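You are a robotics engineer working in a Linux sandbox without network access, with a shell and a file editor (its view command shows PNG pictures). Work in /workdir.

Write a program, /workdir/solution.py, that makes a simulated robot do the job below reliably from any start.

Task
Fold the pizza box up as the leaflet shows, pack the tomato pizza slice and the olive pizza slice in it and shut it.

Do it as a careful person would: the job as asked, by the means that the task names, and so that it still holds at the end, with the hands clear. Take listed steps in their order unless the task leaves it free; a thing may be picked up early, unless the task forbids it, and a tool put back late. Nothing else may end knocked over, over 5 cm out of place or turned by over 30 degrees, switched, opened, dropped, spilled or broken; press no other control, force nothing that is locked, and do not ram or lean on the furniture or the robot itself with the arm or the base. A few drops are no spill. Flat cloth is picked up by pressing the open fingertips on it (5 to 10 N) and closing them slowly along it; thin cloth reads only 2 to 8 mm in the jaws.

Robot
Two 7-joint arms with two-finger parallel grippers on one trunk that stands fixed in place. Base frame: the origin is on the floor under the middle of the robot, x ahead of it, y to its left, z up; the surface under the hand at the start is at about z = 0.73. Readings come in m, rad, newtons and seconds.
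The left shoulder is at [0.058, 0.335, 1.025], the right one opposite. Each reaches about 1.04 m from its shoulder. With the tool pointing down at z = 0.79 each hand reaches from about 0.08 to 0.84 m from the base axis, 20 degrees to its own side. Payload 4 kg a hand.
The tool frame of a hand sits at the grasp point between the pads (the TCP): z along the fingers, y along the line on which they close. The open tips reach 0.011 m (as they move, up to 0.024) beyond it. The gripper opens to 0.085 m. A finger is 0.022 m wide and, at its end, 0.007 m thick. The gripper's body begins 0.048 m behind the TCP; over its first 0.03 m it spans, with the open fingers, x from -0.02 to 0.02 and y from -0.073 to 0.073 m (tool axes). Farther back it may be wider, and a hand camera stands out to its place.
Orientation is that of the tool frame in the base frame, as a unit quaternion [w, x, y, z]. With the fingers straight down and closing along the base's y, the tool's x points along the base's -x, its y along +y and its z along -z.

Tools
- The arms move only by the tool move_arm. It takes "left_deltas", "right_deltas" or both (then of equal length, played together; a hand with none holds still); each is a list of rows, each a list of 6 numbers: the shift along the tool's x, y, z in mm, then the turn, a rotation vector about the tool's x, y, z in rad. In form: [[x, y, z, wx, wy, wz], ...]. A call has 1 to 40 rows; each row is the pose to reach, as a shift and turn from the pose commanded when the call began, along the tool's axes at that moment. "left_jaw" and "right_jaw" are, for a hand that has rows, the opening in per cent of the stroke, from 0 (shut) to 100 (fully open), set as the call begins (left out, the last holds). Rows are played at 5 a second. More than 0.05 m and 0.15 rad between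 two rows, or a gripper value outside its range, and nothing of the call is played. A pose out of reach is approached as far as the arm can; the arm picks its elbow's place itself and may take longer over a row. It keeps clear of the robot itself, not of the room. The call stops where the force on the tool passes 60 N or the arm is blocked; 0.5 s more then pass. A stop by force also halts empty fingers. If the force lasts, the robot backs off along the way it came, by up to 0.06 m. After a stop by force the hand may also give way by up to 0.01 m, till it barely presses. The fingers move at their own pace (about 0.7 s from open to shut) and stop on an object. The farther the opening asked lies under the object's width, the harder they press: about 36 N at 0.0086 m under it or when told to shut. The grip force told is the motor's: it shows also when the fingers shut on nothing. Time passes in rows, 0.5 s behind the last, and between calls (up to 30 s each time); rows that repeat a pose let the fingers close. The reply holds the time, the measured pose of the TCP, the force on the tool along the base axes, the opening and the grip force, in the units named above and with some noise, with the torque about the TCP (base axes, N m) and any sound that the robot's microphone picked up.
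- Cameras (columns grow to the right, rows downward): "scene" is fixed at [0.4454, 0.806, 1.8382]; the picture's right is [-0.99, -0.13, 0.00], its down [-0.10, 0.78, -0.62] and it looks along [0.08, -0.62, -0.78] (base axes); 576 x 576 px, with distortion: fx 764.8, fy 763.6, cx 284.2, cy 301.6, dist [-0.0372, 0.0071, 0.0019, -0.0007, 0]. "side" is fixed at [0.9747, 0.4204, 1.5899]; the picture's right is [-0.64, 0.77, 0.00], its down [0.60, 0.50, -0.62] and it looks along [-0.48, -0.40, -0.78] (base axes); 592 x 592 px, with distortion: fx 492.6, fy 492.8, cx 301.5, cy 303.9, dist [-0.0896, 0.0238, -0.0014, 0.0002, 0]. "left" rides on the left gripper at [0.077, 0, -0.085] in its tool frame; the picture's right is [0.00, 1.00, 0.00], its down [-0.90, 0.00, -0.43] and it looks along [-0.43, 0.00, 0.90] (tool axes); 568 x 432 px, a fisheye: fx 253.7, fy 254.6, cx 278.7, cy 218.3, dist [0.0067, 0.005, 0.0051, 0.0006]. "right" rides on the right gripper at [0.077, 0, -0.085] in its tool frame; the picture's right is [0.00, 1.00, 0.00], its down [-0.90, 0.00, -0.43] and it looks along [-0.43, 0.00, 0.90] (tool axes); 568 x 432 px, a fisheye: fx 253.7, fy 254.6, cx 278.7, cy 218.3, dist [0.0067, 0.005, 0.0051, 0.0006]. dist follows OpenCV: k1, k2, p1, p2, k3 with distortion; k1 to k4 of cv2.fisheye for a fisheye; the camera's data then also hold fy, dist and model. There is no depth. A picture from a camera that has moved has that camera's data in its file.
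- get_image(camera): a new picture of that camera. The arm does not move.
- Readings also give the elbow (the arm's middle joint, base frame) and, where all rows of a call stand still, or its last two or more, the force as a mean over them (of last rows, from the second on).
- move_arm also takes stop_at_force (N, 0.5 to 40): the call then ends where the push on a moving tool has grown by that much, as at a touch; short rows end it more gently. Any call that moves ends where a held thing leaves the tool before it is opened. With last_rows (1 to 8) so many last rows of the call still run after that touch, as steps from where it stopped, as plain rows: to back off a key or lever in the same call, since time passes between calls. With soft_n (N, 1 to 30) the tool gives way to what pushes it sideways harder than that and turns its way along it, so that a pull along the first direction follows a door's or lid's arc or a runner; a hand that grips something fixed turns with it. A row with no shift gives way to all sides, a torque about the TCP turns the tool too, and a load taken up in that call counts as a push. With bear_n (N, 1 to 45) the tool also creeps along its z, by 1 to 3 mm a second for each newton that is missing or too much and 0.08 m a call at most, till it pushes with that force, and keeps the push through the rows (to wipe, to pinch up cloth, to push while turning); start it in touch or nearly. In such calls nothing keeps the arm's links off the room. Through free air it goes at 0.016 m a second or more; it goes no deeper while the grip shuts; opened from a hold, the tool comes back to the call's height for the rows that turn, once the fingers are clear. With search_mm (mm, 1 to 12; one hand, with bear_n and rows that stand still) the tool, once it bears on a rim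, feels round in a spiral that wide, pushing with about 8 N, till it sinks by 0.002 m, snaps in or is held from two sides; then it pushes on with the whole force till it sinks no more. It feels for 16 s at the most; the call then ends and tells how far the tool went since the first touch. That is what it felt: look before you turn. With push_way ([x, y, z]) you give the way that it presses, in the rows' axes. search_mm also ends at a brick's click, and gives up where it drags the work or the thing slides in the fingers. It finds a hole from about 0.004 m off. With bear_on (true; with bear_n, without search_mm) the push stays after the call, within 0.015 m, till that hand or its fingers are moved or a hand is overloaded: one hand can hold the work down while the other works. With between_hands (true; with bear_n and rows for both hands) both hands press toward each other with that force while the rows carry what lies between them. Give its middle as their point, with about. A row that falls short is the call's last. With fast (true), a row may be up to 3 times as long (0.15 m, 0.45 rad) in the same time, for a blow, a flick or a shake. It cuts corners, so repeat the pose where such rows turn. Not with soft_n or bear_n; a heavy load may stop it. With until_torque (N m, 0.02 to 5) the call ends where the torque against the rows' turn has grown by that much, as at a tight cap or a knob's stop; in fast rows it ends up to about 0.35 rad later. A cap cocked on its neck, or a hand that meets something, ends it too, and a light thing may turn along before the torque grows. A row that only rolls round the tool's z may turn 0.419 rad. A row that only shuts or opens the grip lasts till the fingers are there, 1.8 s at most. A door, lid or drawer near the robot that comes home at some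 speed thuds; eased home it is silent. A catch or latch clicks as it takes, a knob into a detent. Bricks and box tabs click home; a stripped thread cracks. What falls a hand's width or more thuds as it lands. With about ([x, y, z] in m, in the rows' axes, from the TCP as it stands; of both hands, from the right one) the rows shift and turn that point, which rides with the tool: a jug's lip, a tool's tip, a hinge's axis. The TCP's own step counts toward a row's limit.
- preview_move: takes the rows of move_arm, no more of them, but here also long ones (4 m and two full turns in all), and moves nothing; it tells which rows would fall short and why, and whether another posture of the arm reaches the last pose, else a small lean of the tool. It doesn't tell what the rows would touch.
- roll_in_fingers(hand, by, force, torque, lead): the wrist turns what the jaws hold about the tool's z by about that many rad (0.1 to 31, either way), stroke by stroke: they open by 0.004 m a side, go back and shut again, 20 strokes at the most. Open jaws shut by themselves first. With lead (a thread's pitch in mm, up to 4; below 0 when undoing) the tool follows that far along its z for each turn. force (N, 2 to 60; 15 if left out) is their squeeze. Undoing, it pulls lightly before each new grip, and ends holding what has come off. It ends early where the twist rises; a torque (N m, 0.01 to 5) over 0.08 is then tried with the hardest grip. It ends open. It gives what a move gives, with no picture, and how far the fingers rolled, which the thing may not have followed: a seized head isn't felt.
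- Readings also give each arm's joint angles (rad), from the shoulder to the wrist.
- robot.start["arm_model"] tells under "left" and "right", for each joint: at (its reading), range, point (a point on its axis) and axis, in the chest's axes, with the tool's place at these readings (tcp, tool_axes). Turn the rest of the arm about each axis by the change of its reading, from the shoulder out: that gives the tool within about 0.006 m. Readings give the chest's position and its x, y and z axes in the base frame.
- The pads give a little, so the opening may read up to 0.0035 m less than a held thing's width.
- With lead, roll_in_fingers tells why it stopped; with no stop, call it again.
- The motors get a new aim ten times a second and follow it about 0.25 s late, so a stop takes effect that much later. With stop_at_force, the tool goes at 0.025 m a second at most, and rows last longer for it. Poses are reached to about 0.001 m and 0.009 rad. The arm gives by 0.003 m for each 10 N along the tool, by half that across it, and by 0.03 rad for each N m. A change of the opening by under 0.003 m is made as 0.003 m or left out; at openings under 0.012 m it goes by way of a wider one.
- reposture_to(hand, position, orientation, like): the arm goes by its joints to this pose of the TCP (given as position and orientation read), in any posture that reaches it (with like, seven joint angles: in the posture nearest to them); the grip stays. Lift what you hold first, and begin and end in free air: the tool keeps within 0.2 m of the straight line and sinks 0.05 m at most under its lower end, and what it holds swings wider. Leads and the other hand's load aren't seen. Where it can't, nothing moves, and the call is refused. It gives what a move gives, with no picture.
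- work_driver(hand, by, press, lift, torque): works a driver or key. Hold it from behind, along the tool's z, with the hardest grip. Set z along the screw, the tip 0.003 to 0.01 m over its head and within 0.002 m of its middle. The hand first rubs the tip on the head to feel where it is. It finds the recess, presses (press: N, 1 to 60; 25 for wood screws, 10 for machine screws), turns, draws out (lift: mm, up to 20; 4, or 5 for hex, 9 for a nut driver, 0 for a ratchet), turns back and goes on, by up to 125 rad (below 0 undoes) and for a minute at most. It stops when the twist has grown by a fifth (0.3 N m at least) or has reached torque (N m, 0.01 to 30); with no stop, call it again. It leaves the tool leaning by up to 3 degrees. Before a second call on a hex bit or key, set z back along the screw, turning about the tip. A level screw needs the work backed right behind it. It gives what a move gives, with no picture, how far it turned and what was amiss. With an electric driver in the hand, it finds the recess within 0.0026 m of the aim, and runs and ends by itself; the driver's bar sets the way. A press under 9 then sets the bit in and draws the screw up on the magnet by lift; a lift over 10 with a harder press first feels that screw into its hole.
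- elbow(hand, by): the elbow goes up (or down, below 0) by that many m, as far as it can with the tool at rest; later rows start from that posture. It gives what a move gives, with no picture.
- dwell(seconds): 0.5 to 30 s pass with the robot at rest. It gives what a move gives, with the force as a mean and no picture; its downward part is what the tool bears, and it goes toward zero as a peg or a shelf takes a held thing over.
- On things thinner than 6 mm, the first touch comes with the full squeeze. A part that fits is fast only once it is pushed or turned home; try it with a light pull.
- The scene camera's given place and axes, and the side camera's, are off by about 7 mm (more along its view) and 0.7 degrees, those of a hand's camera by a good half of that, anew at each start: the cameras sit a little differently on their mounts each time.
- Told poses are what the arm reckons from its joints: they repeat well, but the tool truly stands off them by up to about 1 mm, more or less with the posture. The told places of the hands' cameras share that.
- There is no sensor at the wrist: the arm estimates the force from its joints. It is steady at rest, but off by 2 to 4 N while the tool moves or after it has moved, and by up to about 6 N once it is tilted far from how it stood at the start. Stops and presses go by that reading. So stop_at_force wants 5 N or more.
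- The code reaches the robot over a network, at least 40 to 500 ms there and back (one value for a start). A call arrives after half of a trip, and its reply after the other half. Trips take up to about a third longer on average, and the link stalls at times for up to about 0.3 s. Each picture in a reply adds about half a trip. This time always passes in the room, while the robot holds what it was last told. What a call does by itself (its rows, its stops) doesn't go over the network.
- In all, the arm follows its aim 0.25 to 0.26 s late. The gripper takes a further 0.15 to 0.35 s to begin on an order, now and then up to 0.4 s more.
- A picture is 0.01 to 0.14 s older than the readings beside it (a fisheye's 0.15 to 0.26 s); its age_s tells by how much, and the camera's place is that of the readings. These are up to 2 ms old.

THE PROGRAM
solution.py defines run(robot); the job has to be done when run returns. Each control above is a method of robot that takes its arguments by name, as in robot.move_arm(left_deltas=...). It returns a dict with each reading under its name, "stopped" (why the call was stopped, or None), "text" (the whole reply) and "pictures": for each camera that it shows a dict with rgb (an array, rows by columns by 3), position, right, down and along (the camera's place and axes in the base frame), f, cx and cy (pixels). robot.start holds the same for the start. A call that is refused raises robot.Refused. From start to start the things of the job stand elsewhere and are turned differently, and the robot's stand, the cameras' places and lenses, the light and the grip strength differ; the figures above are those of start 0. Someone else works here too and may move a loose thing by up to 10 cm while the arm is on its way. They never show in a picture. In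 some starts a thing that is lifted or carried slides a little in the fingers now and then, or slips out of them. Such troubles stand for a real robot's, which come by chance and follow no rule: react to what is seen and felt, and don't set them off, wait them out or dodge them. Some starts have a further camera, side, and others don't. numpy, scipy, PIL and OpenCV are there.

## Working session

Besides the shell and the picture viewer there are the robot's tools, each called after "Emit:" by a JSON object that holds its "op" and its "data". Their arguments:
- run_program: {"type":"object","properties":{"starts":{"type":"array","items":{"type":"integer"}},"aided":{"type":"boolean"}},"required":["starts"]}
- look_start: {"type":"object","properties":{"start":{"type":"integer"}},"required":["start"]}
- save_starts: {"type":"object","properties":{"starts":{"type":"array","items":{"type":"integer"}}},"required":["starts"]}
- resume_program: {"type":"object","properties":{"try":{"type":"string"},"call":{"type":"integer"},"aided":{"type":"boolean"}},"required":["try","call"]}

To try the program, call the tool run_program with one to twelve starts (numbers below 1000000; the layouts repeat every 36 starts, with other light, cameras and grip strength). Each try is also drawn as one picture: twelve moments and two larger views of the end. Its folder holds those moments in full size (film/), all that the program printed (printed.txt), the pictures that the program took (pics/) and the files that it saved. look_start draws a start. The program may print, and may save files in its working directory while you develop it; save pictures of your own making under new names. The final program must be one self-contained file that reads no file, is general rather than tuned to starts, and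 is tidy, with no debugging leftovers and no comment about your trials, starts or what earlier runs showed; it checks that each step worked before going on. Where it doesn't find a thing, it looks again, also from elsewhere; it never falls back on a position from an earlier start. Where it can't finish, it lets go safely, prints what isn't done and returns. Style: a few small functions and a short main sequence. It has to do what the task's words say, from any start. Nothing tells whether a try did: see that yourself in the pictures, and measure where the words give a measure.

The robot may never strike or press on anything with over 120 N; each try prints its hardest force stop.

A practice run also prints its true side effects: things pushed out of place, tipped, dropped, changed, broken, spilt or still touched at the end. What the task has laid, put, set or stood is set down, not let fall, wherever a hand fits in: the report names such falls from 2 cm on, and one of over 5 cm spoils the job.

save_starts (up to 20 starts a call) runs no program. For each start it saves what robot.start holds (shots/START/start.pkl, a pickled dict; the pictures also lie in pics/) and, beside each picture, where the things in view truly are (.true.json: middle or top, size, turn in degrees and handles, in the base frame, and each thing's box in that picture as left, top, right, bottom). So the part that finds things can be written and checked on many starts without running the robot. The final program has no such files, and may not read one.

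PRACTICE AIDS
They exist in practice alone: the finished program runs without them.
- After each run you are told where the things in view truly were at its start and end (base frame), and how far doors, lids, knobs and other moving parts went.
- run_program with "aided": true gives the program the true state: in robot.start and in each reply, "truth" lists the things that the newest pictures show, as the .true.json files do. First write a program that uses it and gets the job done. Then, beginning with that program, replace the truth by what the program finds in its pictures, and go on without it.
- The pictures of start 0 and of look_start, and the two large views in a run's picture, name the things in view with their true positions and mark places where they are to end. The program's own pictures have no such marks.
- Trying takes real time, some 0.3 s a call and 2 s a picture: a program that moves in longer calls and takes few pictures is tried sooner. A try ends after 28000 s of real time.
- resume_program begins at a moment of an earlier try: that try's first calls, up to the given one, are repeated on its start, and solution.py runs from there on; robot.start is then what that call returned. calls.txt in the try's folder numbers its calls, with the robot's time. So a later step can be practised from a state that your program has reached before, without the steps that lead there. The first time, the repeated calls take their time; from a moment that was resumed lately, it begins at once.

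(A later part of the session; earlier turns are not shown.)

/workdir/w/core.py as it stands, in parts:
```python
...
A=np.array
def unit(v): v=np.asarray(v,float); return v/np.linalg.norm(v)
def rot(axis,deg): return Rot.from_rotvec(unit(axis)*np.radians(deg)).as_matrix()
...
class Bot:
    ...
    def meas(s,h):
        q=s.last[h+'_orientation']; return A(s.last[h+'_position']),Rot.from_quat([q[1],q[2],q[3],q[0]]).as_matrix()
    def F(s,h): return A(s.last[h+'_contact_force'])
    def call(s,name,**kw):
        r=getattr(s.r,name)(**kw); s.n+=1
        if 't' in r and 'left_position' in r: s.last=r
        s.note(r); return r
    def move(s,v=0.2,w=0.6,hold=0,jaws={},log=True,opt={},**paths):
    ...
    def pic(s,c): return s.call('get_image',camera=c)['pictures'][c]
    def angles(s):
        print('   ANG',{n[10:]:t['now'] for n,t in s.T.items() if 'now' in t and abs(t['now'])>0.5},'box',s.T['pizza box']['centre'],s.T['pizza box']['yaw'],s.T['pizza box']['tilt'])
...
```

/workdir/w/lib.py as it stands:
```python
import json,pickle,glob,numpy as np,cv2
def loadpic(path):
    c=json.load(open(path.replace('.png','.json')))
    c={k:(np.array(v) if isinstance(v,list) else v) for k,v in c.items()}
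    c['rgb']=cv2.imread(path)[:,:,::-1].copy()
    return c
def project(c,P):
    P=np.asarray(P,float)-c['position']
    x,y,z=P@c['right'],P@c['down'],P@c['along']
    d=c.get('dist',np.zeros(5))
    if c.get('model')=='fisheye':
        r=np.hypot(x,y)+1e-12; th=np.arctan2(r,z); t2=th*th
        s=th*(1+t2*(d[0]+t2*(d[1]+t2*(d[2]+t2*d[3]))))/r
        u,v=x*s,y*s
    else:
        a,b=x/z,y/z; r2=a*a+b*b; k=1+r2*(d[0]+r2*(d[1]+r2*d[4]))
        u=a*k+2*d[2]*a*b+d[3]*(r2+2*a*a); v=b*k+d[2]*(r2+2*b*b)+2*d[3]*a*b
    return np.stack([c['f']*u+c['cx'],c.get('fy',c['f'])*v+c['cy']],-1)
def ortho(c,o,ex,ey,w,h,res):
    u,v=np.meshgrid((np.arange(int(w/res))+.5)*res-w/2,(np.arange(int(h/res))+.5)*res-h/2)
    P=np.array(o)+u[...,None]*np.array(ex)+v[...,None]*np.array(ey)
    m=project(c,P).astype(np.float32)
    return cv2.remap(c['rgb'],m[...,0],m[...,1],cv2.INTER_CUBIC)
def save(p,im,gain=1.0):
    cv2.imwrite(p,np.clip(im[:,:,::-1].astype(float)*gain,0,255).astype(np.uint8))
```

View /workdir/runs/005_start4/film.png

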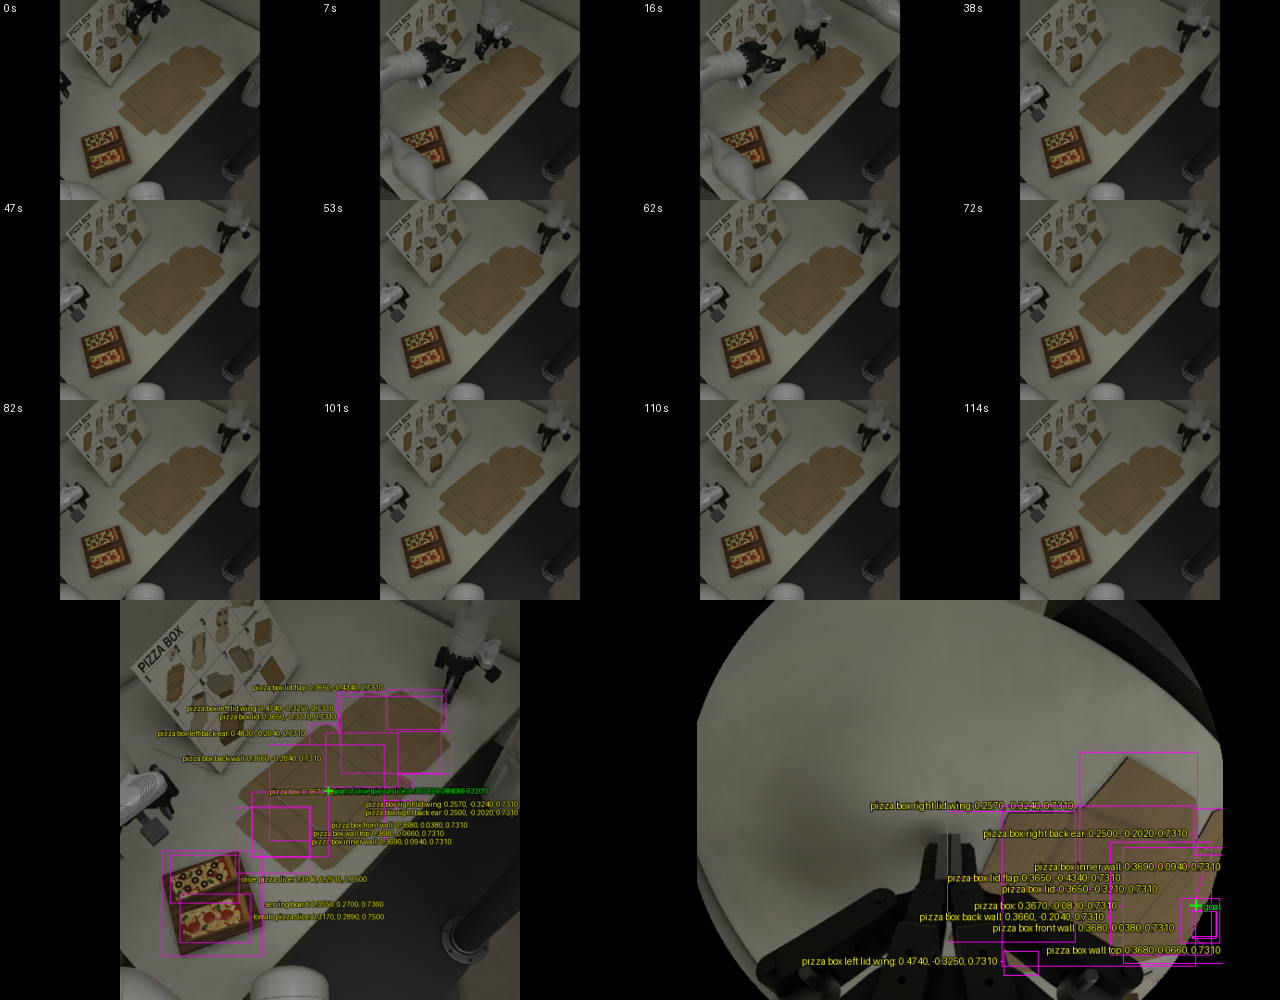

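```bash
cd /workdir; python3 - <<'E'
import sys; sys.path.insert(0,'w')
from lib import *
fs=sorted(glob.glob('runs/005_start4/pics/*left.png'))[1:]
ims=[]
for f in fs:
    im=np.clip(ortho(loadpic(f),[0.42,-0.1707,0.9+0.1],[-1,0,0],[0,0,-1],0.26,0.28,0.0005)*3.0,0,255).astype(np.uint8)
    for k in range(-12,13,2): cv2.line(im,(260+k*20,0),(260+k*20,560),(255,0,0) if k==0 else (0,160,255),1)
    for k in range(-2,26,2): cv2.line(im,(0,480-k*20),(520,480-k*20),(255,0,0) if k==0 else (0,160,255),1)
    ims.append(im)
save('w/a.png',np.vstack([np.hstack(ims[:2]),np.hstack(ims[2:])]))
E
```

```text
(no output)
```

View /workdir/w/a.png

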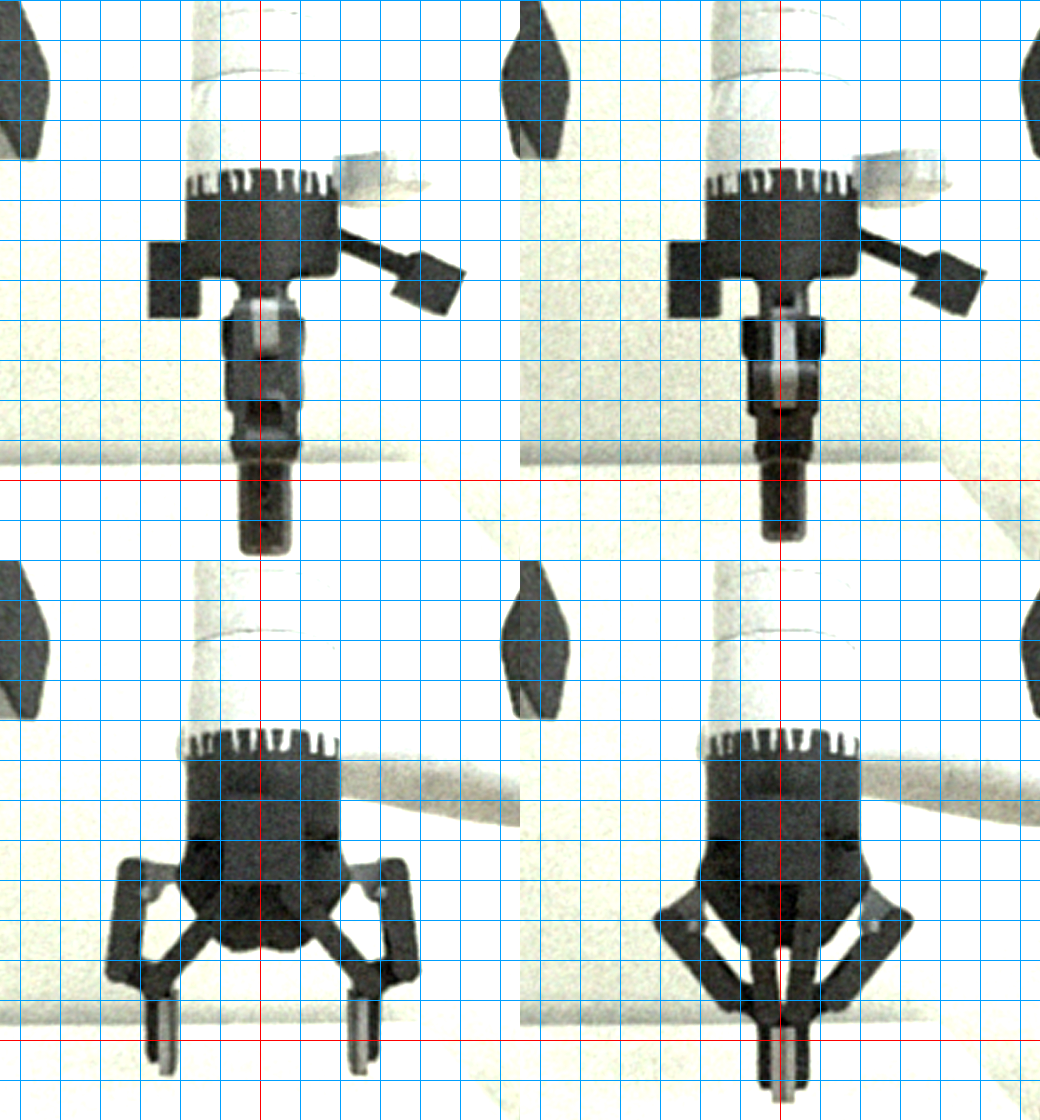

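```bash
cd /workdir; cat >> w/core.py <<'E'
class Frame:
    """box frame, mm; z from the table top"""
    def __init__(s,c,yaw,z0=0.73): s.c=A([c[0],c[1],z0]); s.R=rot([0,0,1],yaw)
    def p(s,x,y,z): return s.c+s.R@A([x,y,z])/1000
    def tip(s,xyz,z=(0,0,-1),x=(1,0,0),w=0,side=0,edge=0):
        """pose whose finger tip is at xyz; z: tool z, x: camera side (box frame)"""
        z=unit(z); x=A(x,float); x=unit(x-z*(x@z)); R=s.R@np.column_stack([x,np.cross(z,x),z])
        return s.p(*xyz)-R@A([edge/1000,side*w/2000,tip(w/1000)]),R
def sd(a): return np.sin(np.radians(a))
def cd(a): return np.cos(np.radians(a))
E
cat > w/e2.py <<'E'
def run(robot):
    b=Bot(robot)
    t=b.T['pizza box']; f=Frame(t['centre'],179.6)
    hz=(0,sd(30),-cd(30))
    b.move(left=f.tip((-20,-55,40),hz,(1,0,0)),right=f.tip((150,50,60)),jaws={'left':0,'right':0})
    b.move(left=f.tip((-20,-55,10),hz,(1,0,0)),right=f.tip((153,50,8),edge=-11))
    b.move(left=b.cmd['left'],hold=4,opt=dict(bear_n=15,bear_on=True))
    b.move(right=f.tip((153,50,-5),edge=-11),v=0.005,opt=dict(stop_at_force=5))
    b.call('dwell',seconds=0.5); print(b.meas('right')[0],b.F('right'),b.F('left'))
    z0=(b.meas('right')[0][2]-tip(0)-0.73)*1000+abs(b.F('right')[2])*0.3; print('table',z0)
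    b.move(right=f.tip((148,50,z0+0.3),edge=-11),hold=2)
    for x in (145,144,143,142):
        b.move(right=f.tip((x,50,z0+0.3),edge=-11),hold=2)
    b.pic('right'); b.pic('scene'); b.angles()
    arc=lambda a,r=51:f.tip((91+r*cd(a),50,z0+0.3+r*sd(a)),edge=-11)
    for a in (5,10,20):
        b.move(right=arc(a),v=0.01,hold=1); b.angles()
    b.pic('right'); b.pic('scene'); b.angles()
    b.move(right=[arc(30),f.tip((91+35,50,18),edge=-11)],v=0.02); b.angles()
    for a in (45,60,75,90,105,120,135):
        x=91+(18/np.tan(np.radians(a))+1.5 if a<=90 else 52*cd(a)+1)
        b.move(right=f.tip((x,50,18),edge=-11),v=0.03,hold=3); b.angles()
        b.move(right=f.tip((128,50,18),edge=-11),v=0.05); b.angles()
        if a in (90,135): b.pic('scene'); b.angles()
    for k in range(3): b.call('dwell',seconds=10); b.angles()
E
cat w/core.py w/e2.py > solution.py
```

```text
(no output)
```

Emit:
{"op": "run_program", "data": {"starts": [4], "aided": true}}

```text
start 4: the program ran to its end; ended at 95 s after 37 calls; force stops 0; side effects: pizza box is still touched; picture: runs/006_start4/film.png
truly, at the start (base frame, m): pizza box middle [0.367, -0.083, 0.731], turned 180.0 degrees; tomato pizza slice middle [0.317, 0.289, 0.75], turned 62.0 degrees; pizza box inside top [0.367, -0.084, 0.732], turned 180.0 degrees; olive pizza slice middle [0.394, 0.251, 0.75], turned 67.0 degrees; serving board middle [0.355, 0.27, 0.736], turned -26.0 degrees; bottle pump middle [0.501, 0.57, 0.796], turned 0.0 degrees; pizza box left side middle [0.484, -0.084, 0.731], turned to 0.0 degrees (shut 90.0, open 0.0); pizza box left front ear middle [0.485, 0.038, 0.731], turned to -0.0 degrees (shut 90.0, open 0.0); pizza box left back ear middle [0.483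, -0.204, 0.731], turned to 0.0 degrees (shut 90.0, open 0.0); pizza box front wall middle [0.368, 0.038, 0.731], turned to -0.0 degrees (shut 90.0, open 0.0); pizza box back wall middle [0.366, -0.204, 0.731], turned to -0.0 degrees (shut 90.0, open 0.0); pizza box leaflet middle [0.732, -0.117, 0.863], turned -72.0 degrees; pizza box wall top middle [0.368, 0.066, 0.731], turned to -0.0 degrees (shut 90.0, open 0.0); pizza box inner wall middle [0.369, 0.094, 0.731], turned to -0.0 degrees (shut 90.0, open 0.0); pizza box right side middle [0.25, -0.082, 0.731], turned to 0.0 degrees (shut 90.0, open 0.0); palm brush middle [0.58, 0.575, 0.774], turned 90.0 degrees
truly, at the end (base frame, m): pizza box middle [0.368, -0.087, 0.731], turned 179.0 degrees; tomato pizza slice middle [0.317, 0.289, 0.75], turned 62.0 degrees; pizza box inside top [0.368, -0.089, 0.732], turned 179.0 degrees; olive pizza slice middle [0.394, 0.251, 0.75], turned 67.0 degrees; pizza box front wall middle [0.369, 0.033, 0.731], turned to 0.0 degrees (shut 90.0, open 0.0); pizza box right side middle [0.251, -0.086, 0.731], turned to 0.0 degrees (shut 90.0, open 0.0); pizza box right back ear middle [0.25, -0.206, 0.731], turned to 0.0 degrees (shut 90.0, open 0.0); pizza box wall top middle [0.37, 0.062, 0.731], turned to -0.0 degrees (shut 90.0, open 0.0); pizza box left front ear middle [0.486, 0.033, 0.731], turned to 0.0 degrees (shut 90.0, open 0.0); pizza box left side middle [0.485, -0.089, 0.731], turned to 0.0 degrees (shut 90.0, open 0.0); pizza box inner wall middle [0.37, 0.09, 0.731], turned to -0.0 degrees (shut 90.0, open 0.0); pizza box right front ear middle [0.253, 0.035, 0.731], turned to 0.0 degrees (shut 90.0, open 0.0); pizza box back wall middle [0.367, -0.208, 0.731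], turned to 0.0 degrees (shut 90.0, open 0.0); pizza box right lid wing middle [0.257, -0.328, 0.731], turned to 0.0 degrees (shut 90.0, open 0.0); pizza box left back ear middle [0.484, -0.208, 0.731], turned to 0.0 degrees (shut 90.0, open 0.0); pizza box lid middle [0.366, -0.325, 0.731], turned to -0.0 degrees (shut 90.0, open 0.0)
truly, parts that move: pizza box left side turns from 90 (shut) to 0 (open) degrees: 0 at the start, 0 to 0 on the way, 0 at the end; pizza box left front ear turns from 90 (shut) to 0 (open) degrees: -0 at the start, -0 to -0 on the way, 0 at the end; pizza box left back ear turns from 90 (shut) to 0 (open) degrees: 0 at the start, 0 to 0 on the way, 0 at the end; pizza box front wall turns from 90 (shut) to 0 (open) degrees: -0 at the start, -0 to -0 on the way, 0 at the end; pizza box back wall turns from 90 (shut) to 0 (open) degrees: -0 at the start, -0 to -0 on the way, 0 at the end; pizza box wall top turns from 90 (shut) to 0 (open) degrees: -0 at the start, -0 to -0 on the way, -0 at the end; pizza box inner wall turns from 90 (shut) to 0 (open) degrees: -0 at the start, -0 to -0 on the way, -0 at the end; pizza box right side turns from 90 (shut) to 0 (open) degrees: 0 at the start, 0 to 0 on the way, 0 at the end
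368, -0.086, 0.731] 179.0 0
15 t25 right [ 0.2157 -0.1331  0.7723] err [-1.  -1.1 -0.4] 0.005 F [-1.6  0.   0.3] w 0.0  
   ANG {} box [0.368, -0.086, 0.731] 179.0 0
   ANG {} box [0.368, -0.086, 0.731] 179.0 0
18 t28 right [ 0.2292 -0.1331  0.7717] err [-0.5 -1.1 -0.8] 0.005 F [-0.3  0.4  1.5] w 0.0  
   ANG {} box [0.368, -0.086, 0.731] 179.0 0
19 t31 right [ 0.2438 -0.1331  0.7716] err [-1.4 -0.9 -0.9] 0.005 F [-1.9 -0.8  0. ] w 0.0  
   ANG {} box [0.368, -0.086, 0.731] 179.0 0
20 t32 right [ 0.2271 -0.1328  0.7722] err [-0.6 -0.8 -0.3] 0.005 F [-1.6  0.2  0.8] w 0.0  
   ANG {} box [0.368, -0.087, 0.731] 179.0 0
21 t34 right [ 0.2515 -0.1332  0.7723] err [-1.3 -1.  -0.2] 0.005 F [-2.6 -0.3  0.6] w 0.0  
   ANG {} box [0.368, -0.087, 0.731] 179.0 0
22 t36 right [ 0.2272 -0.1327  0.7724] err [-0.5 -0.7 -0.1] 0.005 F [ 0.2 -1.5  0.6] w 0.0  
   ANG {} box [0.368, -0.087, 0.731] 179.0 0
23 t38 right [ 0.2576 -0.133   0.772 ] err [-0.7 -0.8 -0.5] 0.005 F [-2.  -1.4  1.9] w 0.0  
   ANG {} box [0.368, -0.087, 0.731] 179.0 0
24 t40 right [ 0.2266 -0.1331  0.7721] err [-1.1 -1.1 -0.4] 0.005 F [-0.2 -1.3  2.2] w 0.0  
   ANG {} box [0.368, -0.087, 0.731] 179.0 0
25 t42 right [ 0.2618 -0.1329  0.7723] err [-1.4 -0.6 -0.2] 0.005 F [-2.8 -0.8  0.5] w 0.0  
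   ANG {} box [0.368, -0.087, 0.731] 179.0 0
26 t44 right [ 0.2268 -0.1332  0.7722] err [-0.9 -1.2 -0.3] 0.005 F [ 1.5 -1.4  0.3] w 0.0  
   ANG {} box [0.368, -0.087, 0.731] 179.0 0
   ANG {} box [0.368, -0.087, 0.731] 179.0 0
28 t48 right [ 0.2764 -0.1329  0.7719] err [-0.7 -0.5 -0.6] 0.005 F [-2.1 -0.3  0.4] w 0.0  
   ANG {} box [0.368, -0.087, 0.731] 179.0 0
29 t50 right [ 0.2264 -0.1334  0.7724] err [-1.3 -1.4 -0.1] 0.005 F [ 0.8 -1.5  0.5] w 0.0  
   ANG {} box [0.368, -0.087, 0.731] 179.0 0
30 t53 right [ 0.2882 -0.1332  0.7721] err [-1.5 -0.7 -0.4] 0.005 F [0.  0.5 0.7] w 0.0  
   ANG {} box [0.368, -0.087, 0.731] 179.0 0
31 t56 right [ 0.2269 -0.1328  0.7726] err [-0.8 -0.8  0.1] 0.005 F [1.3 0.3 1.2] w 0.0  
   ANG {} box [0.368, -0.087, 0.731] 179.0 0
32 t60 right [ 0.2995 -0.1333  0.7714] err [-0.9 -0.8 -1.1] 0.005 F [-3.9 -0.7  1.3] w 0.0  
   ANG {} box [0.368, -0.087, 0.731] 179.0 0
33 t62 right [ 0.2271 -0.1331  0.7721] err [-0.6 -1.1 -0.4] 0.005 F [-0.4  0.8 -0.2] w 0.0  
   ANG {} box [0.368, -0.087, 0.731] 179.0 0
   ANG {} box [0.368, -0.087, 0.731] 179.0 0
   ANG {} box [0.368, -0.087, 0.731] 179.0 0
   ANG {} box [0.368, -0.087, 0.731] 179.0 0
   ANG {} box [0.368, -0.087, 0.731] 179.0 0
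```

```bash
cd /workdir; d=$(ls -d runs/* | tail -1); cut -c1-260 $d/printed.txt
```

```text
1 t4 left [ 0.3891 -0.0157  0.7914] err [1.6 0.2 0.2] 0.002 F [-0.1  1.1  0.5] w 0.0  
1 t4 right [ 0.218  -0.1315  0.8141] err [ 1.3  0.5 -0.4] 0.005 F [ 0.4 -0.3  1.5] w 0.0  
2 t5 left [ 0.3878 -0.016   0.7614] err [ 0.3 -0.1  0.2] 0.004 F [-0.2  1.2  0.9] w 0.0  
2 t5 right [ 0.2034 -0.1318  0.7626] err [0.7 0.1 0.1] 0.002 F [-0.8  0.6  1.3] w 0.0  
3 t7 left [ 0.3883 -0.0216  0.7534] err [ 0.8 -5.7 -7.8] 0.005 F [-0.9  4.9 11.3] w 0.0  
4 t10 right [ 0.2038 -0.1313  0.7541] err [1.1 0.6 4.6] 0.005 F [-2.7 -0.3  3.2] w 0.0 stopped in row 11 (right hand): the force on the tool changed by as much as was asked; the commanded pose now lies on the row's line, as far along as the tool got ["stopped 
[ 0.2038 -0.1313  0.7541] [-2.5 -0.4  3. ] [-0.4  5.1 13.9]
table 0.5056900911874931
6 t13 right [ 0.2071 -0.1321  0.7555] err [-0.6 -0.2  0.2] 0.005 F [-0.9 -0.8  1.6] w 0.0  
7 t15 right [ 0.2092 -0.1328  0.7555] err [-1.5 -0.9  0.2] 0.005 F [-2.2 -0.3  2.4] w 0.0  
8 t16 right [ 0.2108 -0.1325  0.7552] err [-0.9 -0.6 -0.1] 0.005 F [-2.6 -0.4  2.9] w 0.0  
9 t18 right [ 0.2108 -0.1325  0.7552] err [-1.9 -0.6 -0.1] 0.005 F [-2.6 -0.5  2.9] w 0.0  
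10 t19 right [ 0.2124 -0.1327  0.7551] err [-1.3 -0.8 -0.2] 0.005 F [-2.8 -0.7  2.8] w 0.0  
   ANG {} box [0.368, -0.086, 0.731] 179.0 0
13 t22 right [ 0.2132 -0.1325  0.7591] err [-0.6 -0.6 -0.6] 0.005 F [-2.  -0.8  0.9] w 0.0  
   ANG {} box [0.368, -0.086, 0.731] 179.0 0
14 t23 right [ 0.214  -0.133   0.7637] err [-0.4 -1.1 -0.5] 0.005 F [-1.1 -0.6  1.9] w 0.0  
   ANG {} box [0.368, -0.086, 0.731] 179.0 0
15 t25 right [ 0.2157 -0.1331  0.7723] err [-1.  -1.1 -0.4] 0.005 F [-1.6  0.   0.3] w 0.0  
   ANG {} box [0.368, -0.086, 0.731] 179.0 0
   ANG {} box [0.368, -0.086, 0.731] 179.0 0
18 t28 right [ 0.2292 -0.1331  0.7717] err [-0.5 -1.1 -0.8] 0.005 F [-0.3  0.4  1.5] w 0.0  
   ANG {} box [0.368, -0.086, 0.731] 179.0 0
19 t31 right [ 0.2438 -0.1331  0.7716] err [-1.4 -0.9 -0.9] 0.005 F [-1.9 -0.8  0. ] w 0.0  
   ANG {} box [0.368, -0.086, 0.731] 179.0 0
20 t32 right [ 0.2271 -0.1328  0.7722] err [-0.6 -0.8 -0.3] 0.005 F [-1.6  0.2  0.8] w 0.0  
   ANG {} box [0.368, -0.087, 0.731] 179.0 0
21 t34 right [ 0.2515 -0.1332  0.7723] err [-1.3 -1.  -0.2] 0.005 F [-2.6 -0.3  0.6] w 0.0  
   ANG {} box [0.368, -0.087, 0.731] 179.0 0
22 t36 right [ 0.2272 -0.1327  0.7724] err [-0.5 -0.7 -0.1] 0.005 F [ 0.2 -1.5  0.6] w 0.0  
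   ANG {} box [0.368, -0.087, 0.731] 179.0 0
23 t38 right [ 0.2576 -0.133   0.772 ] err [-0.7 -0.8 -0.5] 0.005 F [-2.  -1.4  1.9] w 0.0  
   ANG {} box [0.368, -0.087, 0.731] 179.0 0
24 t40 right [ 0.2266 -0.1331  0.7721] err [-1.1 -1.1 -0.4] 0.005 F [-0.2 -1.3  2.2] w 0.0  
   ANG {} box [0.368, -0.087, 0.731] 179.0 0
25 t42 right [ 0.2618 -0.1329  0.7723] err [-1.4 -0.6 -0.2] 0.005 F [-2.8 -0.8  0.5] w 0.0  
   ANG {} box [0.368, -0.087, 0.731] 179.0 0
26 t44 right [ 0.2268 -0.1332  0.7722] err [-0.9 -1.2 -0.3] 0.005 F [ 1.5 -1.4  0.3] w 0.0  
   ANG {} box [0.368, -0.087, 0.731] 179.0 0
   ANG {} box [0.368, -0.087, 0.731] 179.0 0
28 t48 right [ 0.2764 -0.1329  0.7719] err [-0.7 -0.5 -0.6] 0.005 F [-2.1 -0.3  0.4] w 0.0  
   ANG {} box [0.368, -0.087, 0.731] 179.0 0
29 t50 right [ 0.2264 -0.1334  0.7724] err [-1.3 -1.4 -0.1] 0.005 F [ 0.8 -1.5  0.5] w 0.0  
   ANG {} box [0.368, -0.087, 0.731] 179.0 0
30 t53 right [ 0.2882 -0.1332  0.7721] err [-1.5 -0.7 -0.4] 0.005 F [0.  0.5 0.7] w 0.0  
   ANG {} box [0.368, -0.087, 0.731] 179.0 0
31 t56 right [ 0.2269 -0.1328  0.7726] err [-0.8 -0.8  0.1] 0.005 F [1.3 0.3 1.2] w 0.0  
   ANG {} box [0.368, -0.087, 0.731] 179.0 0
32 t60 right [ 0.2995 -0.1333  0.7714] err [-0.9 -0.8 -1.1] 0.005 F [-3.9 -0.7  1.3] w 0.0  
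   ANG {} box [0.368, -0.087, 0.731] 179.0 0
33 t62 right [ 0.2271 -0.1331  0.7721] err [-0.6 -1.1 -0.4] 0.005 F [-0.4  0.8 -0.2] w 0.0  
   ANG {} box [0.368, -0.087, 0.731] 179.0 0
   ANG {} box [0.368, -0.087, 0.731] 179.0 0
   ANG {} box [0.368, -0.087, 0.731] 179.0 0
   ANG {} box [0.368, -0.087, 0.731] 179.0 0
   ANG {} box [0.368, -0.087, 0.731] 179.0 0
```

```bash
cd /workdir; cat >> w/core.py <<'E'
import builtins
def print(*a):
    with open('log.txt','a') as f: builtins.print(*a,file=f)
def hold(b,f,h,xy,z,x,n=15):
    b.move(**{h:f.tip((*xy,30),z,x)},jaws={h:0},log=False)
    b.move(**{h:f.tip((*xy,9),z,x)},log=False)
    b.move(**{h:b.cmd[h]},hold=4,opt=dict(bear_n=n,bear_on=True,push_way=list(b.cmd[h][1].T@A([0,0,-1.]))))
E
sed -i "s/'stopped in row/'stopped in row/; s/r\['stopped'\] or '',\[l for l in r\['text'\].split('\\\\n') if not l.startswith(('t:',/(r['stopped'] or '')[:90],[l for l in r['text'].split('\\\\n') if not l.startswith(('stopped','t:',/" w/core.py; grep -n "startswith" w/core.py | cut -c1-400
cat > w/e2.py <<'E'
def run(robot):
    b=Bot(robot)
    b.pic('scene')
    t=b.T['pizza box']; f=Frame(t['centre'],179.6)
    hz=(0,sd(30),-cd(30))
    b.move(left=f.tip((-20,-55,40),hz,(1,0,0)),right=f.tip((150,50,60)),jaws={'left':0,'right':0})
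    hold(b,f,'left',(-20,-55),hz,(1,0,0))
    b.angles()
    z0=0.3
    for dep in (2,3,4,5,6):
        b.move(right=[f.tip((150,50,20),edge=-11),f.tip((150,50,z0),edge=-11)],hold=1,log=False)
        b.move(right=f.tip((143-dep,50,z0),edge=-11),v=0.02,hold=2); b.angles()
        arc=lambda a,r=52-dep:f.tip((91+r*cd(a),50,z0+r*sd(a)),edge=-11)
        b.move(right=[arc(5),arc(10),arc(15),arc(20)],v=0.02,hold=1); b.angles()
        if b.T['pizza box right side']['now']>5: break
    b.pic('right'); b.pic('scene'); b.angles()
    b.move(right=[arc(30),f.tip((91+35,50,18),edge=-11)],v=0.02); b.angles()
    for a in (45,60,75,90,105,120,135):
        x=91+(18/np.tan(np.radians(a))+1.5 if a<=90 else 52*cd(a)+1)
        b.move(right=f.tip((x,50,18),edge=-11),v=0.03,hold=3); b.angles()
        b.move(right=f.tip((128,50,18),edge=-11),v=0.05,log=False); b.angles()
        if a in (90,135): b.pic('scene'); b.angles()
    for k in range(3): b.call('dwell',seconds=10); b.angles()
E
cat w/core.py w/e2.py > solution.py
```

```text
50:                if log: print(s.n,'t%.0f'%r['t'],h,m[0],'err',np.round((m[0]-want[0])*1000,1),'%.3f'%ea,'F',s.F(h),'w',r[h+'_gripper_width'],(r['stopped'] or '')[:90],[l for l in r['text'].split('\n') if not l.startswith(('stopped','t:','left_','right_','chest','left joints','right joints'))] or '')
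```

Emit:
{"op": "run_program", "data": {"starts": [4], "aided": true}}

```text
start 4: the program ran to its end; ended at 108 s after 42 calls; force stops 0; side effects: pizza box is still touched; picture: runs/007_start4/film.png
truly, at the start (base frame, m): pizza box middle [0.367, -0.083, 0.731], turned 180.0 degrees; tomato pizza slice middle [0.317, 0.289, 0.75], turned 62.0 degrees; pizza box inside top [0.367, -0.084, 0.732], turned 180.0 degrees; olive pizza slice middle [0.394, 0.251, 0.75], turned 67.0 degrees; serving board middle [0.355, 0.27, 0.736], turned -26.0 degrees; bottle pump middle [0.501, 0.57, 0.796], turned 0.0 degrees; pizza box left side middle [0.484, -0.084, 0.731], turned to 0.0 degrees (shut 90.0, open 0.0); pizza box left front ear middle [0.485, 0.038, 0.731], turned to -0.0 degrees (shut 90.0, open 0.0); pizza box left back ear middle [0.483, -0.204, 0.731], turned to 0.0 degrees (shut 90.0, open 0.0); pizza box front wall middle [0.368, 0.038, 0.731], turned to -0.0 degrees (shut 90.0, open 0.0); pizza box back wall middle [0.366, -0.204, 0.731], turned to -0.0 degrees (shut 90.0, open 0.0); pizza box leaflet middle [0.732, -0.117, 0.863], turned -72.0 degrees; pizza box wall top middle [0.368, 0.066, 0.731], turned to -0.0 degrees (shut 90.0, open 0.0); pizza box inner wall middle [0.369, 0.094, 0.731], turned to -0.0 degrees (shut 90.0, open 0.0); pizza box right side middle [0.25, -0.082, 0.731], turned to 0.0 degrees (shut 90.0, open 0.0); palm brush middle [0.58, 0.575, 0.774], turned 90.0 degrees
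truly, at the end (base frame, m): pizza box middle [0.37, -0.085, 0.731], turned -179.0 degrees; tomato pizza slice middle [0.317, 0.289, 0.75], turned 62.0 degrees; pizza box inside top [0.37, -0.086, 0.732], turned -179.0 degrees; olive pizza slice middle [0.394, 0.251, 0.75], turned 67.0 degrees; pizza box front wall middle [0.369, 0.036, 0.731], turned to 0.0 degrees (shut 90.0, open 0.0); pizza box right side middle [0.253, -0.087, 0.731], turned to 0.7 degrees (shut 90.0, open 0.0); pizza box wall top middle [0.368, 0.064, 0.731], turned to -0.0 degrees (shut 90.0, open 0.0); pizza box right back ear middle [0.256, -0.207, 0.731], turned to 0.0 degrees (shut 90.0, open 0.0); pizza box left front ear middle [0.485, 0.038, 0.731], turned to 0.0 degrees (shut 90.0, open 0.0); pizza box inner wall middle [0.368, 0.092, 0.731], turned to -0.0 degrees (shut 90.0, open 0.0); pizza box left side middle [0.487, -0.083, 0.731], turned to 0.0 degrees (shut 90.0, open 0.0); pizza box right front ear middle [0.252, 0.035, 0.731], turned to 0.0 degrees (shut 90.0, open 0.0); pizza box back wall middle [0.372, -0.205, 0.731], turned to 0.0 degrees (shut 90.0, open 0.0); pizza box right lid wing middle [0.266, -0.328, 0.731], turned to 0.0 degrees (shut 90.0, open 0.0); pizza box left back ear middle [0.489, -0.203, 0.731], turned to 0.0 degrees (shut 90.0, open 0.0); pizza box lid middle [0.374, -0.322, 0.731], turned to -0.0 degrees (shut 90.0, open 0.0)
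truly, parts that move: pizza box left side turns from 90 (shut) to 0 (open) degrees: 0 at the start, 0 to 0 on the way, 0 at the end; pizza box left front ear turns from 90 (shut) to 0 (open) degrees: -0 at the start, -0 to -0 on the way, 0 at the end; pizza box left back ear turns from 90 (shut) to 0 (open) degrees: 0 at the start, 0 to 0 on the way, 0 at the end; pizza box front wall turns from 90 (shut) to 0 (open) degrees: -0 at the start, -0 to -0 on the way, 0 at the end; pizza box back wall turns from 90 (shut) to 0 (open) degrees: -0 at the start, -0 to -0 on the way, 0 at the end; pizza box wall top turns from 90 (shut) to 0 (open) degrees: -0 at the start, -0 to -0 on the way, -0 at the end; pizza box inner wall turns from 90 (shut) to 0 (open) degrees: -0 at the start, -0 to -0 on the way, -0 at the end; pizza box right side turns from 90 (shut) to 0 (open) degrees: 0 at the start, 0 to 1.4 on the way, 0.7 at the end
```

```bash
cd /workdir; d=$(ls -d runs/* | tail -1); ls $d; cut -c1-200 $d/log.txt
```

```text
calls.txt
film
film.png
log.txt
pics
printed.txt
solution.py
2 t4 left [ 0.388  -0.0164  0.7913] err [ 0.5 -0.5  0.1] 0.004 F [-0.9  0.7  0.3] w 0.0  
2 t4 right [ 0.217  -0.1317  0.8145] err [0.3 0.3 0. ] 0.007 F [ 1.1 -0.1  1. ] w 0.0  
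5 t8 left [ 0.3879 -0.0164  0.7533] err [ 0.4 -0.5 -6.9] 0.009 F [ 0.2  4.1 14.5] w 0.0  
   ANG {} box [0.367, -0.083, 0.731] 180.0 0
7 t12 right [ 0.2145 -0.1317  0.755 ] err [-0.2  0.2  0.2] 0.005 F [-5.4  0.9  0.8] w 0.0  
   ANG {} box [0.368, -0.084, 0.731] 180.0 0
8 t15 right [ 0.2178 -0.1327  0.7717] err [ 0.1 -0.7 -0.2] 0.003 F [-1.6  0.1  0. ] w 0.0  
   ANG {} box [0.369, -0.084, 0.731] -180.0 0
10 t18 right [ 0.2149 -0.1324  0.7544] err [-0.8 -0.5 -0.4] 0.001 F [-4.4 -0.7  1.6] w 0.0  
   ANG {} box [0.369, -0.084, 0.731] -180.0 0
11 t21 right [ 0.2188 -0.132   0.7713] err [ 0.2 -0.  -0.3] 0.005 F [ 0.2 -0.2  0.3] w 0.0  
   ANG {} box [0.369, -0.084, 0.731] -180.0 0
13 t24 right [ 0.2154 -0.1328  0.7541] err [-1.3 -0.8 -0.7] 0.001 F [-3.9  0.6  1.8] w 0.0  
   ANG {} box [0.369, -0.084, 0.731] -180.0 0
14 t27 right [ 0.2197 -0.132   0.7715] err [ 0.2 -0.   0.3] 0.005 F [-0.9  1.2 -0.1] w 0.0  
   ANG {'right side': 1.2} box [0.369, -0.084, 0.731] -180.0 0
16 t30 right [ 0.2166 -0.133   0.7541] err [-1.1 -1.  -0.7] 0.002 F [-5.  -0.3  1.1] w 0.0  
   ANG {} box [0.37, -0.084, 0.731] -179.0 0
17 t33 right [ 0.2203 -0.132   0.771 ] err [-0.2 -0.   0.1] 0.005 F [-1.6  0.6 -0.4] w 0.0  
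   ANG {'right side': 1.0} box [0.37, -0.084, 0.731] -179.0 0
19 t36 right [ 0.2172 -0.1324  0.7547] err [-1.5 -0.4 -0.1] 0.002 F [-5.5 -0.9  0.2] w 0.0  
   ANG {'right side': 1.4} box [0.37, -0.084, 0.731] -179.0 0
20 t39 right [ 0.2215 -0.133   0.7705] err [ 0.1 -1.  -0. ] 0.005 F [-1.7 -0.6 -0.3] w 0.0  
   ANG {'right side': 0.7} box [0.371, -0.085, 0.731] -179.0 0
   ANG {'right side': 0.7} box [0.371, -0.085, 0.731] -179.0 0
23 t42 right [ 0.23   -0.1323  0.7723] err [ 0.3 -0.3 -0.2] 0.003 F [-1.4 -0.6  0.7] w 0.0  
   ANG {'right side': 0.7} box [0.371, -0.085, 0.731] -179.0 0
24 t44 right [ 0.2448 -0.1329  0.7724] err [-0.4 -0.7 -0.1] 0.003 F [-1.8 -0.6  0.9] w 0.0  
   ANG {'right side': 0.7} box [0.371, -0.085, 0.731] -179.0 0
   ANG {'right side': 0.7} box [0.37, -0.085, 0.731] -179.0 0
26 t47 right [ 0.2526 -0.1329  0.7722] err [-0.2 -0.7 -0.3] 0.003 F [-0.9  0.1 -0.9] w 0.0  
   ANG {'right side': 0.7} box [0.37, -0.085, 0.731] -179.0 0
   ANG {'right side': 0.7} box [0.37, -0.085, 0.731] -179.0 0
28 t51 right [ 0.2585 -0.133   0.7727] err [ 0.2 -0.8  0.2] 0.003 F [-2.5  0.7  0.8] w 0.0  
   ANG {'right side': 0.7} box [0.37, -0.085, 0.731] -179.0 0
   ANG {'right side': 0.7} box [0.37, -0.085, 0.731] -179.0 0
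30 t56 right [ 0.263  -0.1331  0.7722] err [-0.2 -0.8 -0.3] 0.003 F [-3.   1.3  0.2] w 0.0  
   ANG {'right side': 0.7} box [0.37, -0.085, 0.731] -179.0 0
   ANG {'right side': 0.7} box [0.37, -0.085, 0.731] -179.0 0
   ANG {'right side': 0.7} box [0.37, -0.085, 0.731] -179.0 0
33 t61 right [ 0.2773 -0.1325  0.7722] err [ 0.2 -0.1 -0.3] 0.003 F [-3.7  0.1  2.1] w 0.0  
   ANG {'right side': 0.7} box [0.37, -0.085, 0.731] -179.0 0
   ANG {'right side': 0.7} box [0.37, -0.085, 0.731] -179.0 0
35 t66 right [ 0.2897 -0.1327  0.7722] err [ 0.  -0.2 -0.3] 0.003 F [-0.7 -0.3  1.2] w 0.0  
   ANG {'right side': 0.7} box [0.37, -0.085, 0.731] -179.0 0
   ANG {'right side': 0.7} box [0.37, -0.085, 0.731] -179.0 0
37 t73 right [ 0.3    -0.1327  0.7725] err [-0.4 -0.2  0. ] 0.003 F [-0.8 -0.1  0.1] w 0.0  
   ANG {'right side': 0.7} box [0.37, -0.085, 0.731] -179.0 0
   ANG {'right side': 0.7} box [0.37, -0.085, 0.731] -179.0 0
   ANG {'right side': 0.7} box [0.37, -0.085, 0.731] -179.0 0
   ANG {'right side': 0.7} box [0.37, -0.085, 0.731] -179.0 0
   ANG {'right side': 0.7} box [0.37, -0.085, 0.731] -179.0 0
   ANG {'right side': 0.7} box [0.37, -0.085, 0.731] -179.0 0
```

```bash
cd /workdir; python3 - <<'E'
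s=open('w/core.py').read()
s=s[:s.index('def hold(')]+'''def hold(b,f,h,xy,z,x,n=15,w=0):
    b.move(**{h:f.tip((*xy,30),z,x,w)},jaws={h:w},log=False,hold=2)
    b.move(**{h:f.tip((*xy,9),z,x,w)},log=False)
    b.move(**{h:b.cmd[h]},hold=4,opt=dict(bear_n=n,bear_on=True,push_way=list(b.cmd[h][1].T@A([0,0,-1.]))))
'''
open('w/core.py','w').write(s)
E
cat > w/e2.py <<'E'
def run(robot):
    b=Bot(robot)
    b.pic('scene')
    t=b.T['pizza box']; f=Frame(t['centre'],179.6)
    hz=(0,sd(30),-cd(30))
    b.move(left=f.tip((-20,-55,40),hz,(0,-1,0),85),right=f.tip((150,50,60),x=(0,1,0),w=85,side=-1) if 0 else f.tip((150,50,60)),jaws={'left':85,'right':85})
    b.move(right=f.tip((150,50,60),x=(0,-1,0),w=85,side=-1))
    print(b.cmd['right'],b.last['right_joint angles'],b.last['left_joint angles'])
    b.move(right=f.tip((150,70,60),x=(0,1,0),w=85,side=1)) if 0 else 0
    hold(b,f,'left',(-30,-75),hz,(0,-1,0),25,85)
    b.angles()
    z0=0.0
    Y=70
    for tilt,n in ((3,5),(3,8),(6,8),(0,8),(3,12)):
        zz=(-sd(-tilt)*-1,0,-cd(tilt))
        P=lambda x,z:f.tip((x,Y,z),zz,(0,-1,0),85,side=-1)
        b.move(right=[P(150,20),P(148,z0+7*sd(tilt))],hold=1)
        way=list(b.cmd['right'][1].T@f.R@A([-1.,0,0]))
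        b.move(right=b.cmd['right'],hold=3,opt=dict(bear_n=n,push_way=way)); b.angles()
        p,R=b.cmd['right']
        b.move(right=(p+A([0,0,0.015]),R),v=0.02,opt=dict(bear_n=n,push_way=way)); b.angles()
        if b.T['pizza box right side']['now']>5: break
    b.pic('right'); b.pic('scene'); b.angles()
    P=lambda x,z:f.tip((x,Y,z),zz,(0,-1,0),85,side=-1)
    b.move(right=[P(130,25),P(125,18)],v=0.02); b.angles()
    for a in (45,60,75,90,105,120,135):
        x=91+(18/np.tan(np.radians(a))+1.5 if a<=90 else 52*cd(a)+1)
        b.move(right=P(x,18),v=0.03,hold=3,log=a==90); b.angles()
        b.move(right=P(128,18),v=0.05,log=False); b.angles()
        if a in (90,135): b.pic('scene')
    for k in range(2): b.call('dwell',seconds=15); b.angles()
E
python3 - <<'E'
exec(open('w/core.py').read())
f=Frame([0.367,-0.083],179.6)
import builtins
builtins.print(f.tip((150,50,60),x=(0,-1,0),w=85,side=-1), f.p(150,50,60))
E
```

```text
(array([ 0.2592, -0.1322,  0.8011]), array([[ 0.007,  1.   ,  0.   ],
       [ 1.   , -0.007,  0.   ],
       [ 0.   ,  0.   , -1.   ]])) [ 0.2167 -0.132   0.79  ]
```

```bash
cd /workdir; python3 - <<'E'
s=open('w/e2.py').read()
a=s.index("    hz=");c=s.index("    b.angles()")
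s=s[:a]+'''    hz=(sd(25),0,-cd(25))
    b.move(left=f.tip((-65,-25,40),hz,(1,0,0),85),right=f.tip((150,20,60),x=(0,-1,0),w=85,side=-1),jaws={'left':85,'right':85})
    print(b.last['right_joint angles'],b.last['left_joint angles'])
    hold(b,f,'left',(-65,-15),hz,(1,0,0),25,85)
'''+s[c:]
s=s.replace("Y=70","Y=20").replace("zz=(-sd(-tilt)*-1,0,-cd(tilt))","zz=(-sd(tilt),0,-cd(tilt))")
open('w/e2.py','w').write(s)
E
cat w/core.py w/e2.py > solution.py
```

```text
(no output)
```

Emit:
{"op": "run_program", "data": {"starts": [4], "aided": true}}

```text
start 4: the program ran to its end; ended at 102 s after 41 calls; force stops 0; side effects: pizza box is still touched; picture: runs/008_start4/film.png
truly, at the start (base frame, m): pizza box middle [0.367, -0.083, 0.731], turned 180.0 degrees; tomato pizza slice middle [0.317, 0.289, 0.75], turned 62.0 degrees; pizza box inside top [0.367, -0.084, 0.732], turned 180.0 degrees; olive pizza slice middle [0.394, 0.251, 0.75], turned 67.0 degrees; serving board middle [0.355, 0.27, 0.736], turned -26.0 degrees; bottle pump middle [0.501, 0.57, 0.796], turned 0.0 degrees; pizza box left side middle [0.484, -0.084, 0.731], turned to 0.0 degrees (shut 90.0, open 0.0); pizza box left front ear middle [0.485, 0.038, 0.731], turned to -0.0 degrees (shut 90.0, open 0.0); pizza box left back ear middle [0.483, -0.204, 0.731], turned to 0.0 degrees (shut 90.0, open 0.0); pizza box front wall middle [0.368, 0.038, 0.731], turned to -0.0 degrees (shut 90.0, open 0.0); pizza box back wall middle [0.366, -0.204, 0.731], turned to -0.0 degrees (shut 90.0, open 0.0); pizza box leaflet middle [0.732, -0.117, 0.863], turned -72.0 degrees; pizza box wall top middle [0.368, 0.066, 0.731], turned to -0.0 degrees (shut 90.0, open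 0.0); pizza box inner wall middle [0.369, 0.094, 0.731], turned to -0.0 degrees (shut 90.0, open 0.0); pizza box right side middle [0.25, -0.082, 0.731], turned to 0.0 degrees (shut 90.0, open 0.0); palm brush middle [0.58, 0.575, 0.774], turned 90.0 degrees
truly, at the end (base frame, m): pizza box middle [0.37, -0.085, 0.731], turned 180.0 degrees; tomato pizza slice middle [0.317, 0.289, 0.75], turned 62.0 degrees; pizza box inside top [0.37, -0.086, 0.732], turned 180.0 degrees; olive pizza slice middle [0.394, 0.251, 0.75], turned 67.0 degrees; pizza box right side middle [0.252, -0.085, 0.731], turned to -0.0 degrees (shut 90.0, open 0.0); pizza box left side middle [0.487, -0.085, 0.731], turned to 0.1 degrees (shut 90.0, open 0.0); pizza box right back ear middle [0.253, -0.205, 0.731], turned to 0.0 degrees (shut 90.0, open 0.0); pizza box left front ear middle [0.486, 0.036, 0.731], turned to 0.0 degrees (shut 90.0, open 0.0); pizza box front wall middle [0.37, 0.036, 0.731], turned to 0.0 degrees (shut 90.0, open 0.0); pizza box back wall middle [0.369, -0.206, 0.731], turned to 0.1 degrees (shut 90.0, open 0.0); pizza box left back ear middle [0.486, -0.205, 0.731], turned to 0.1 degrees (shut 90.0, open 0.0); pizza box right front ear middle [0.253, 0.037, 0.731], turned to -0.0 degrees (shut 90.0, open 0.0); pizza box wall top middle [0.37, 0.064, 0.731], turned to -0.0 degrees (shut 90.0, open 0.0); pizza box inner wall middle [0.37, 0.092, 0.731], turned to -0.0 degrees (shut 90.0, open 0.0); pizza box right lid wing middle [0.261, -0.326, 0.731], turned to -0.0 degrees (shut 90.0, open 0.0); pizza box lid middle [0.369, -0.323, 0.731], turned to -0.1 degrees (shut 90.0, open 0.0)
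truly, parts that move: pizza box left side turns from 90 (shut) to 0 (open) degrees: 0 at the start, 0 to 0.1 on the way, 0.1 at the end; pizza box left front ear turns from 90 (shut) to 0 (open) degrees: -0 at the start, -0 to -0 on the way, 0 at the end; pizza box left back ear turns from 90 (shut) to 0 (open) degrees: 0 at the start, 0 to 0.1 on the way, 0.1 at the end; pizza box front wall turns from 90 (shut) to 0 (open) degrees: -0 at the start, -0 to -0 on the way, 0 at the end; pizza box back wall turns from 90 (shut) to 0 (open) degrees: -0 at the start, -0 to 0.1 on the way, 0.1 at the end; pizza box wall top turns from 90 (shut) to 0 (open) degrees: -0 at the start, -0 to -0 on the way, -0 at the end; pizza box inner wall turns from 90 (shut) to 0 (open) degrees: -0 at the start, -0 to -0 on the way, -0 at the end; pizza box right side turns from 90 (shut) to 0 (open) degrees: 0 at the start, 0 to 0.4 on the way, -0 at the end
```

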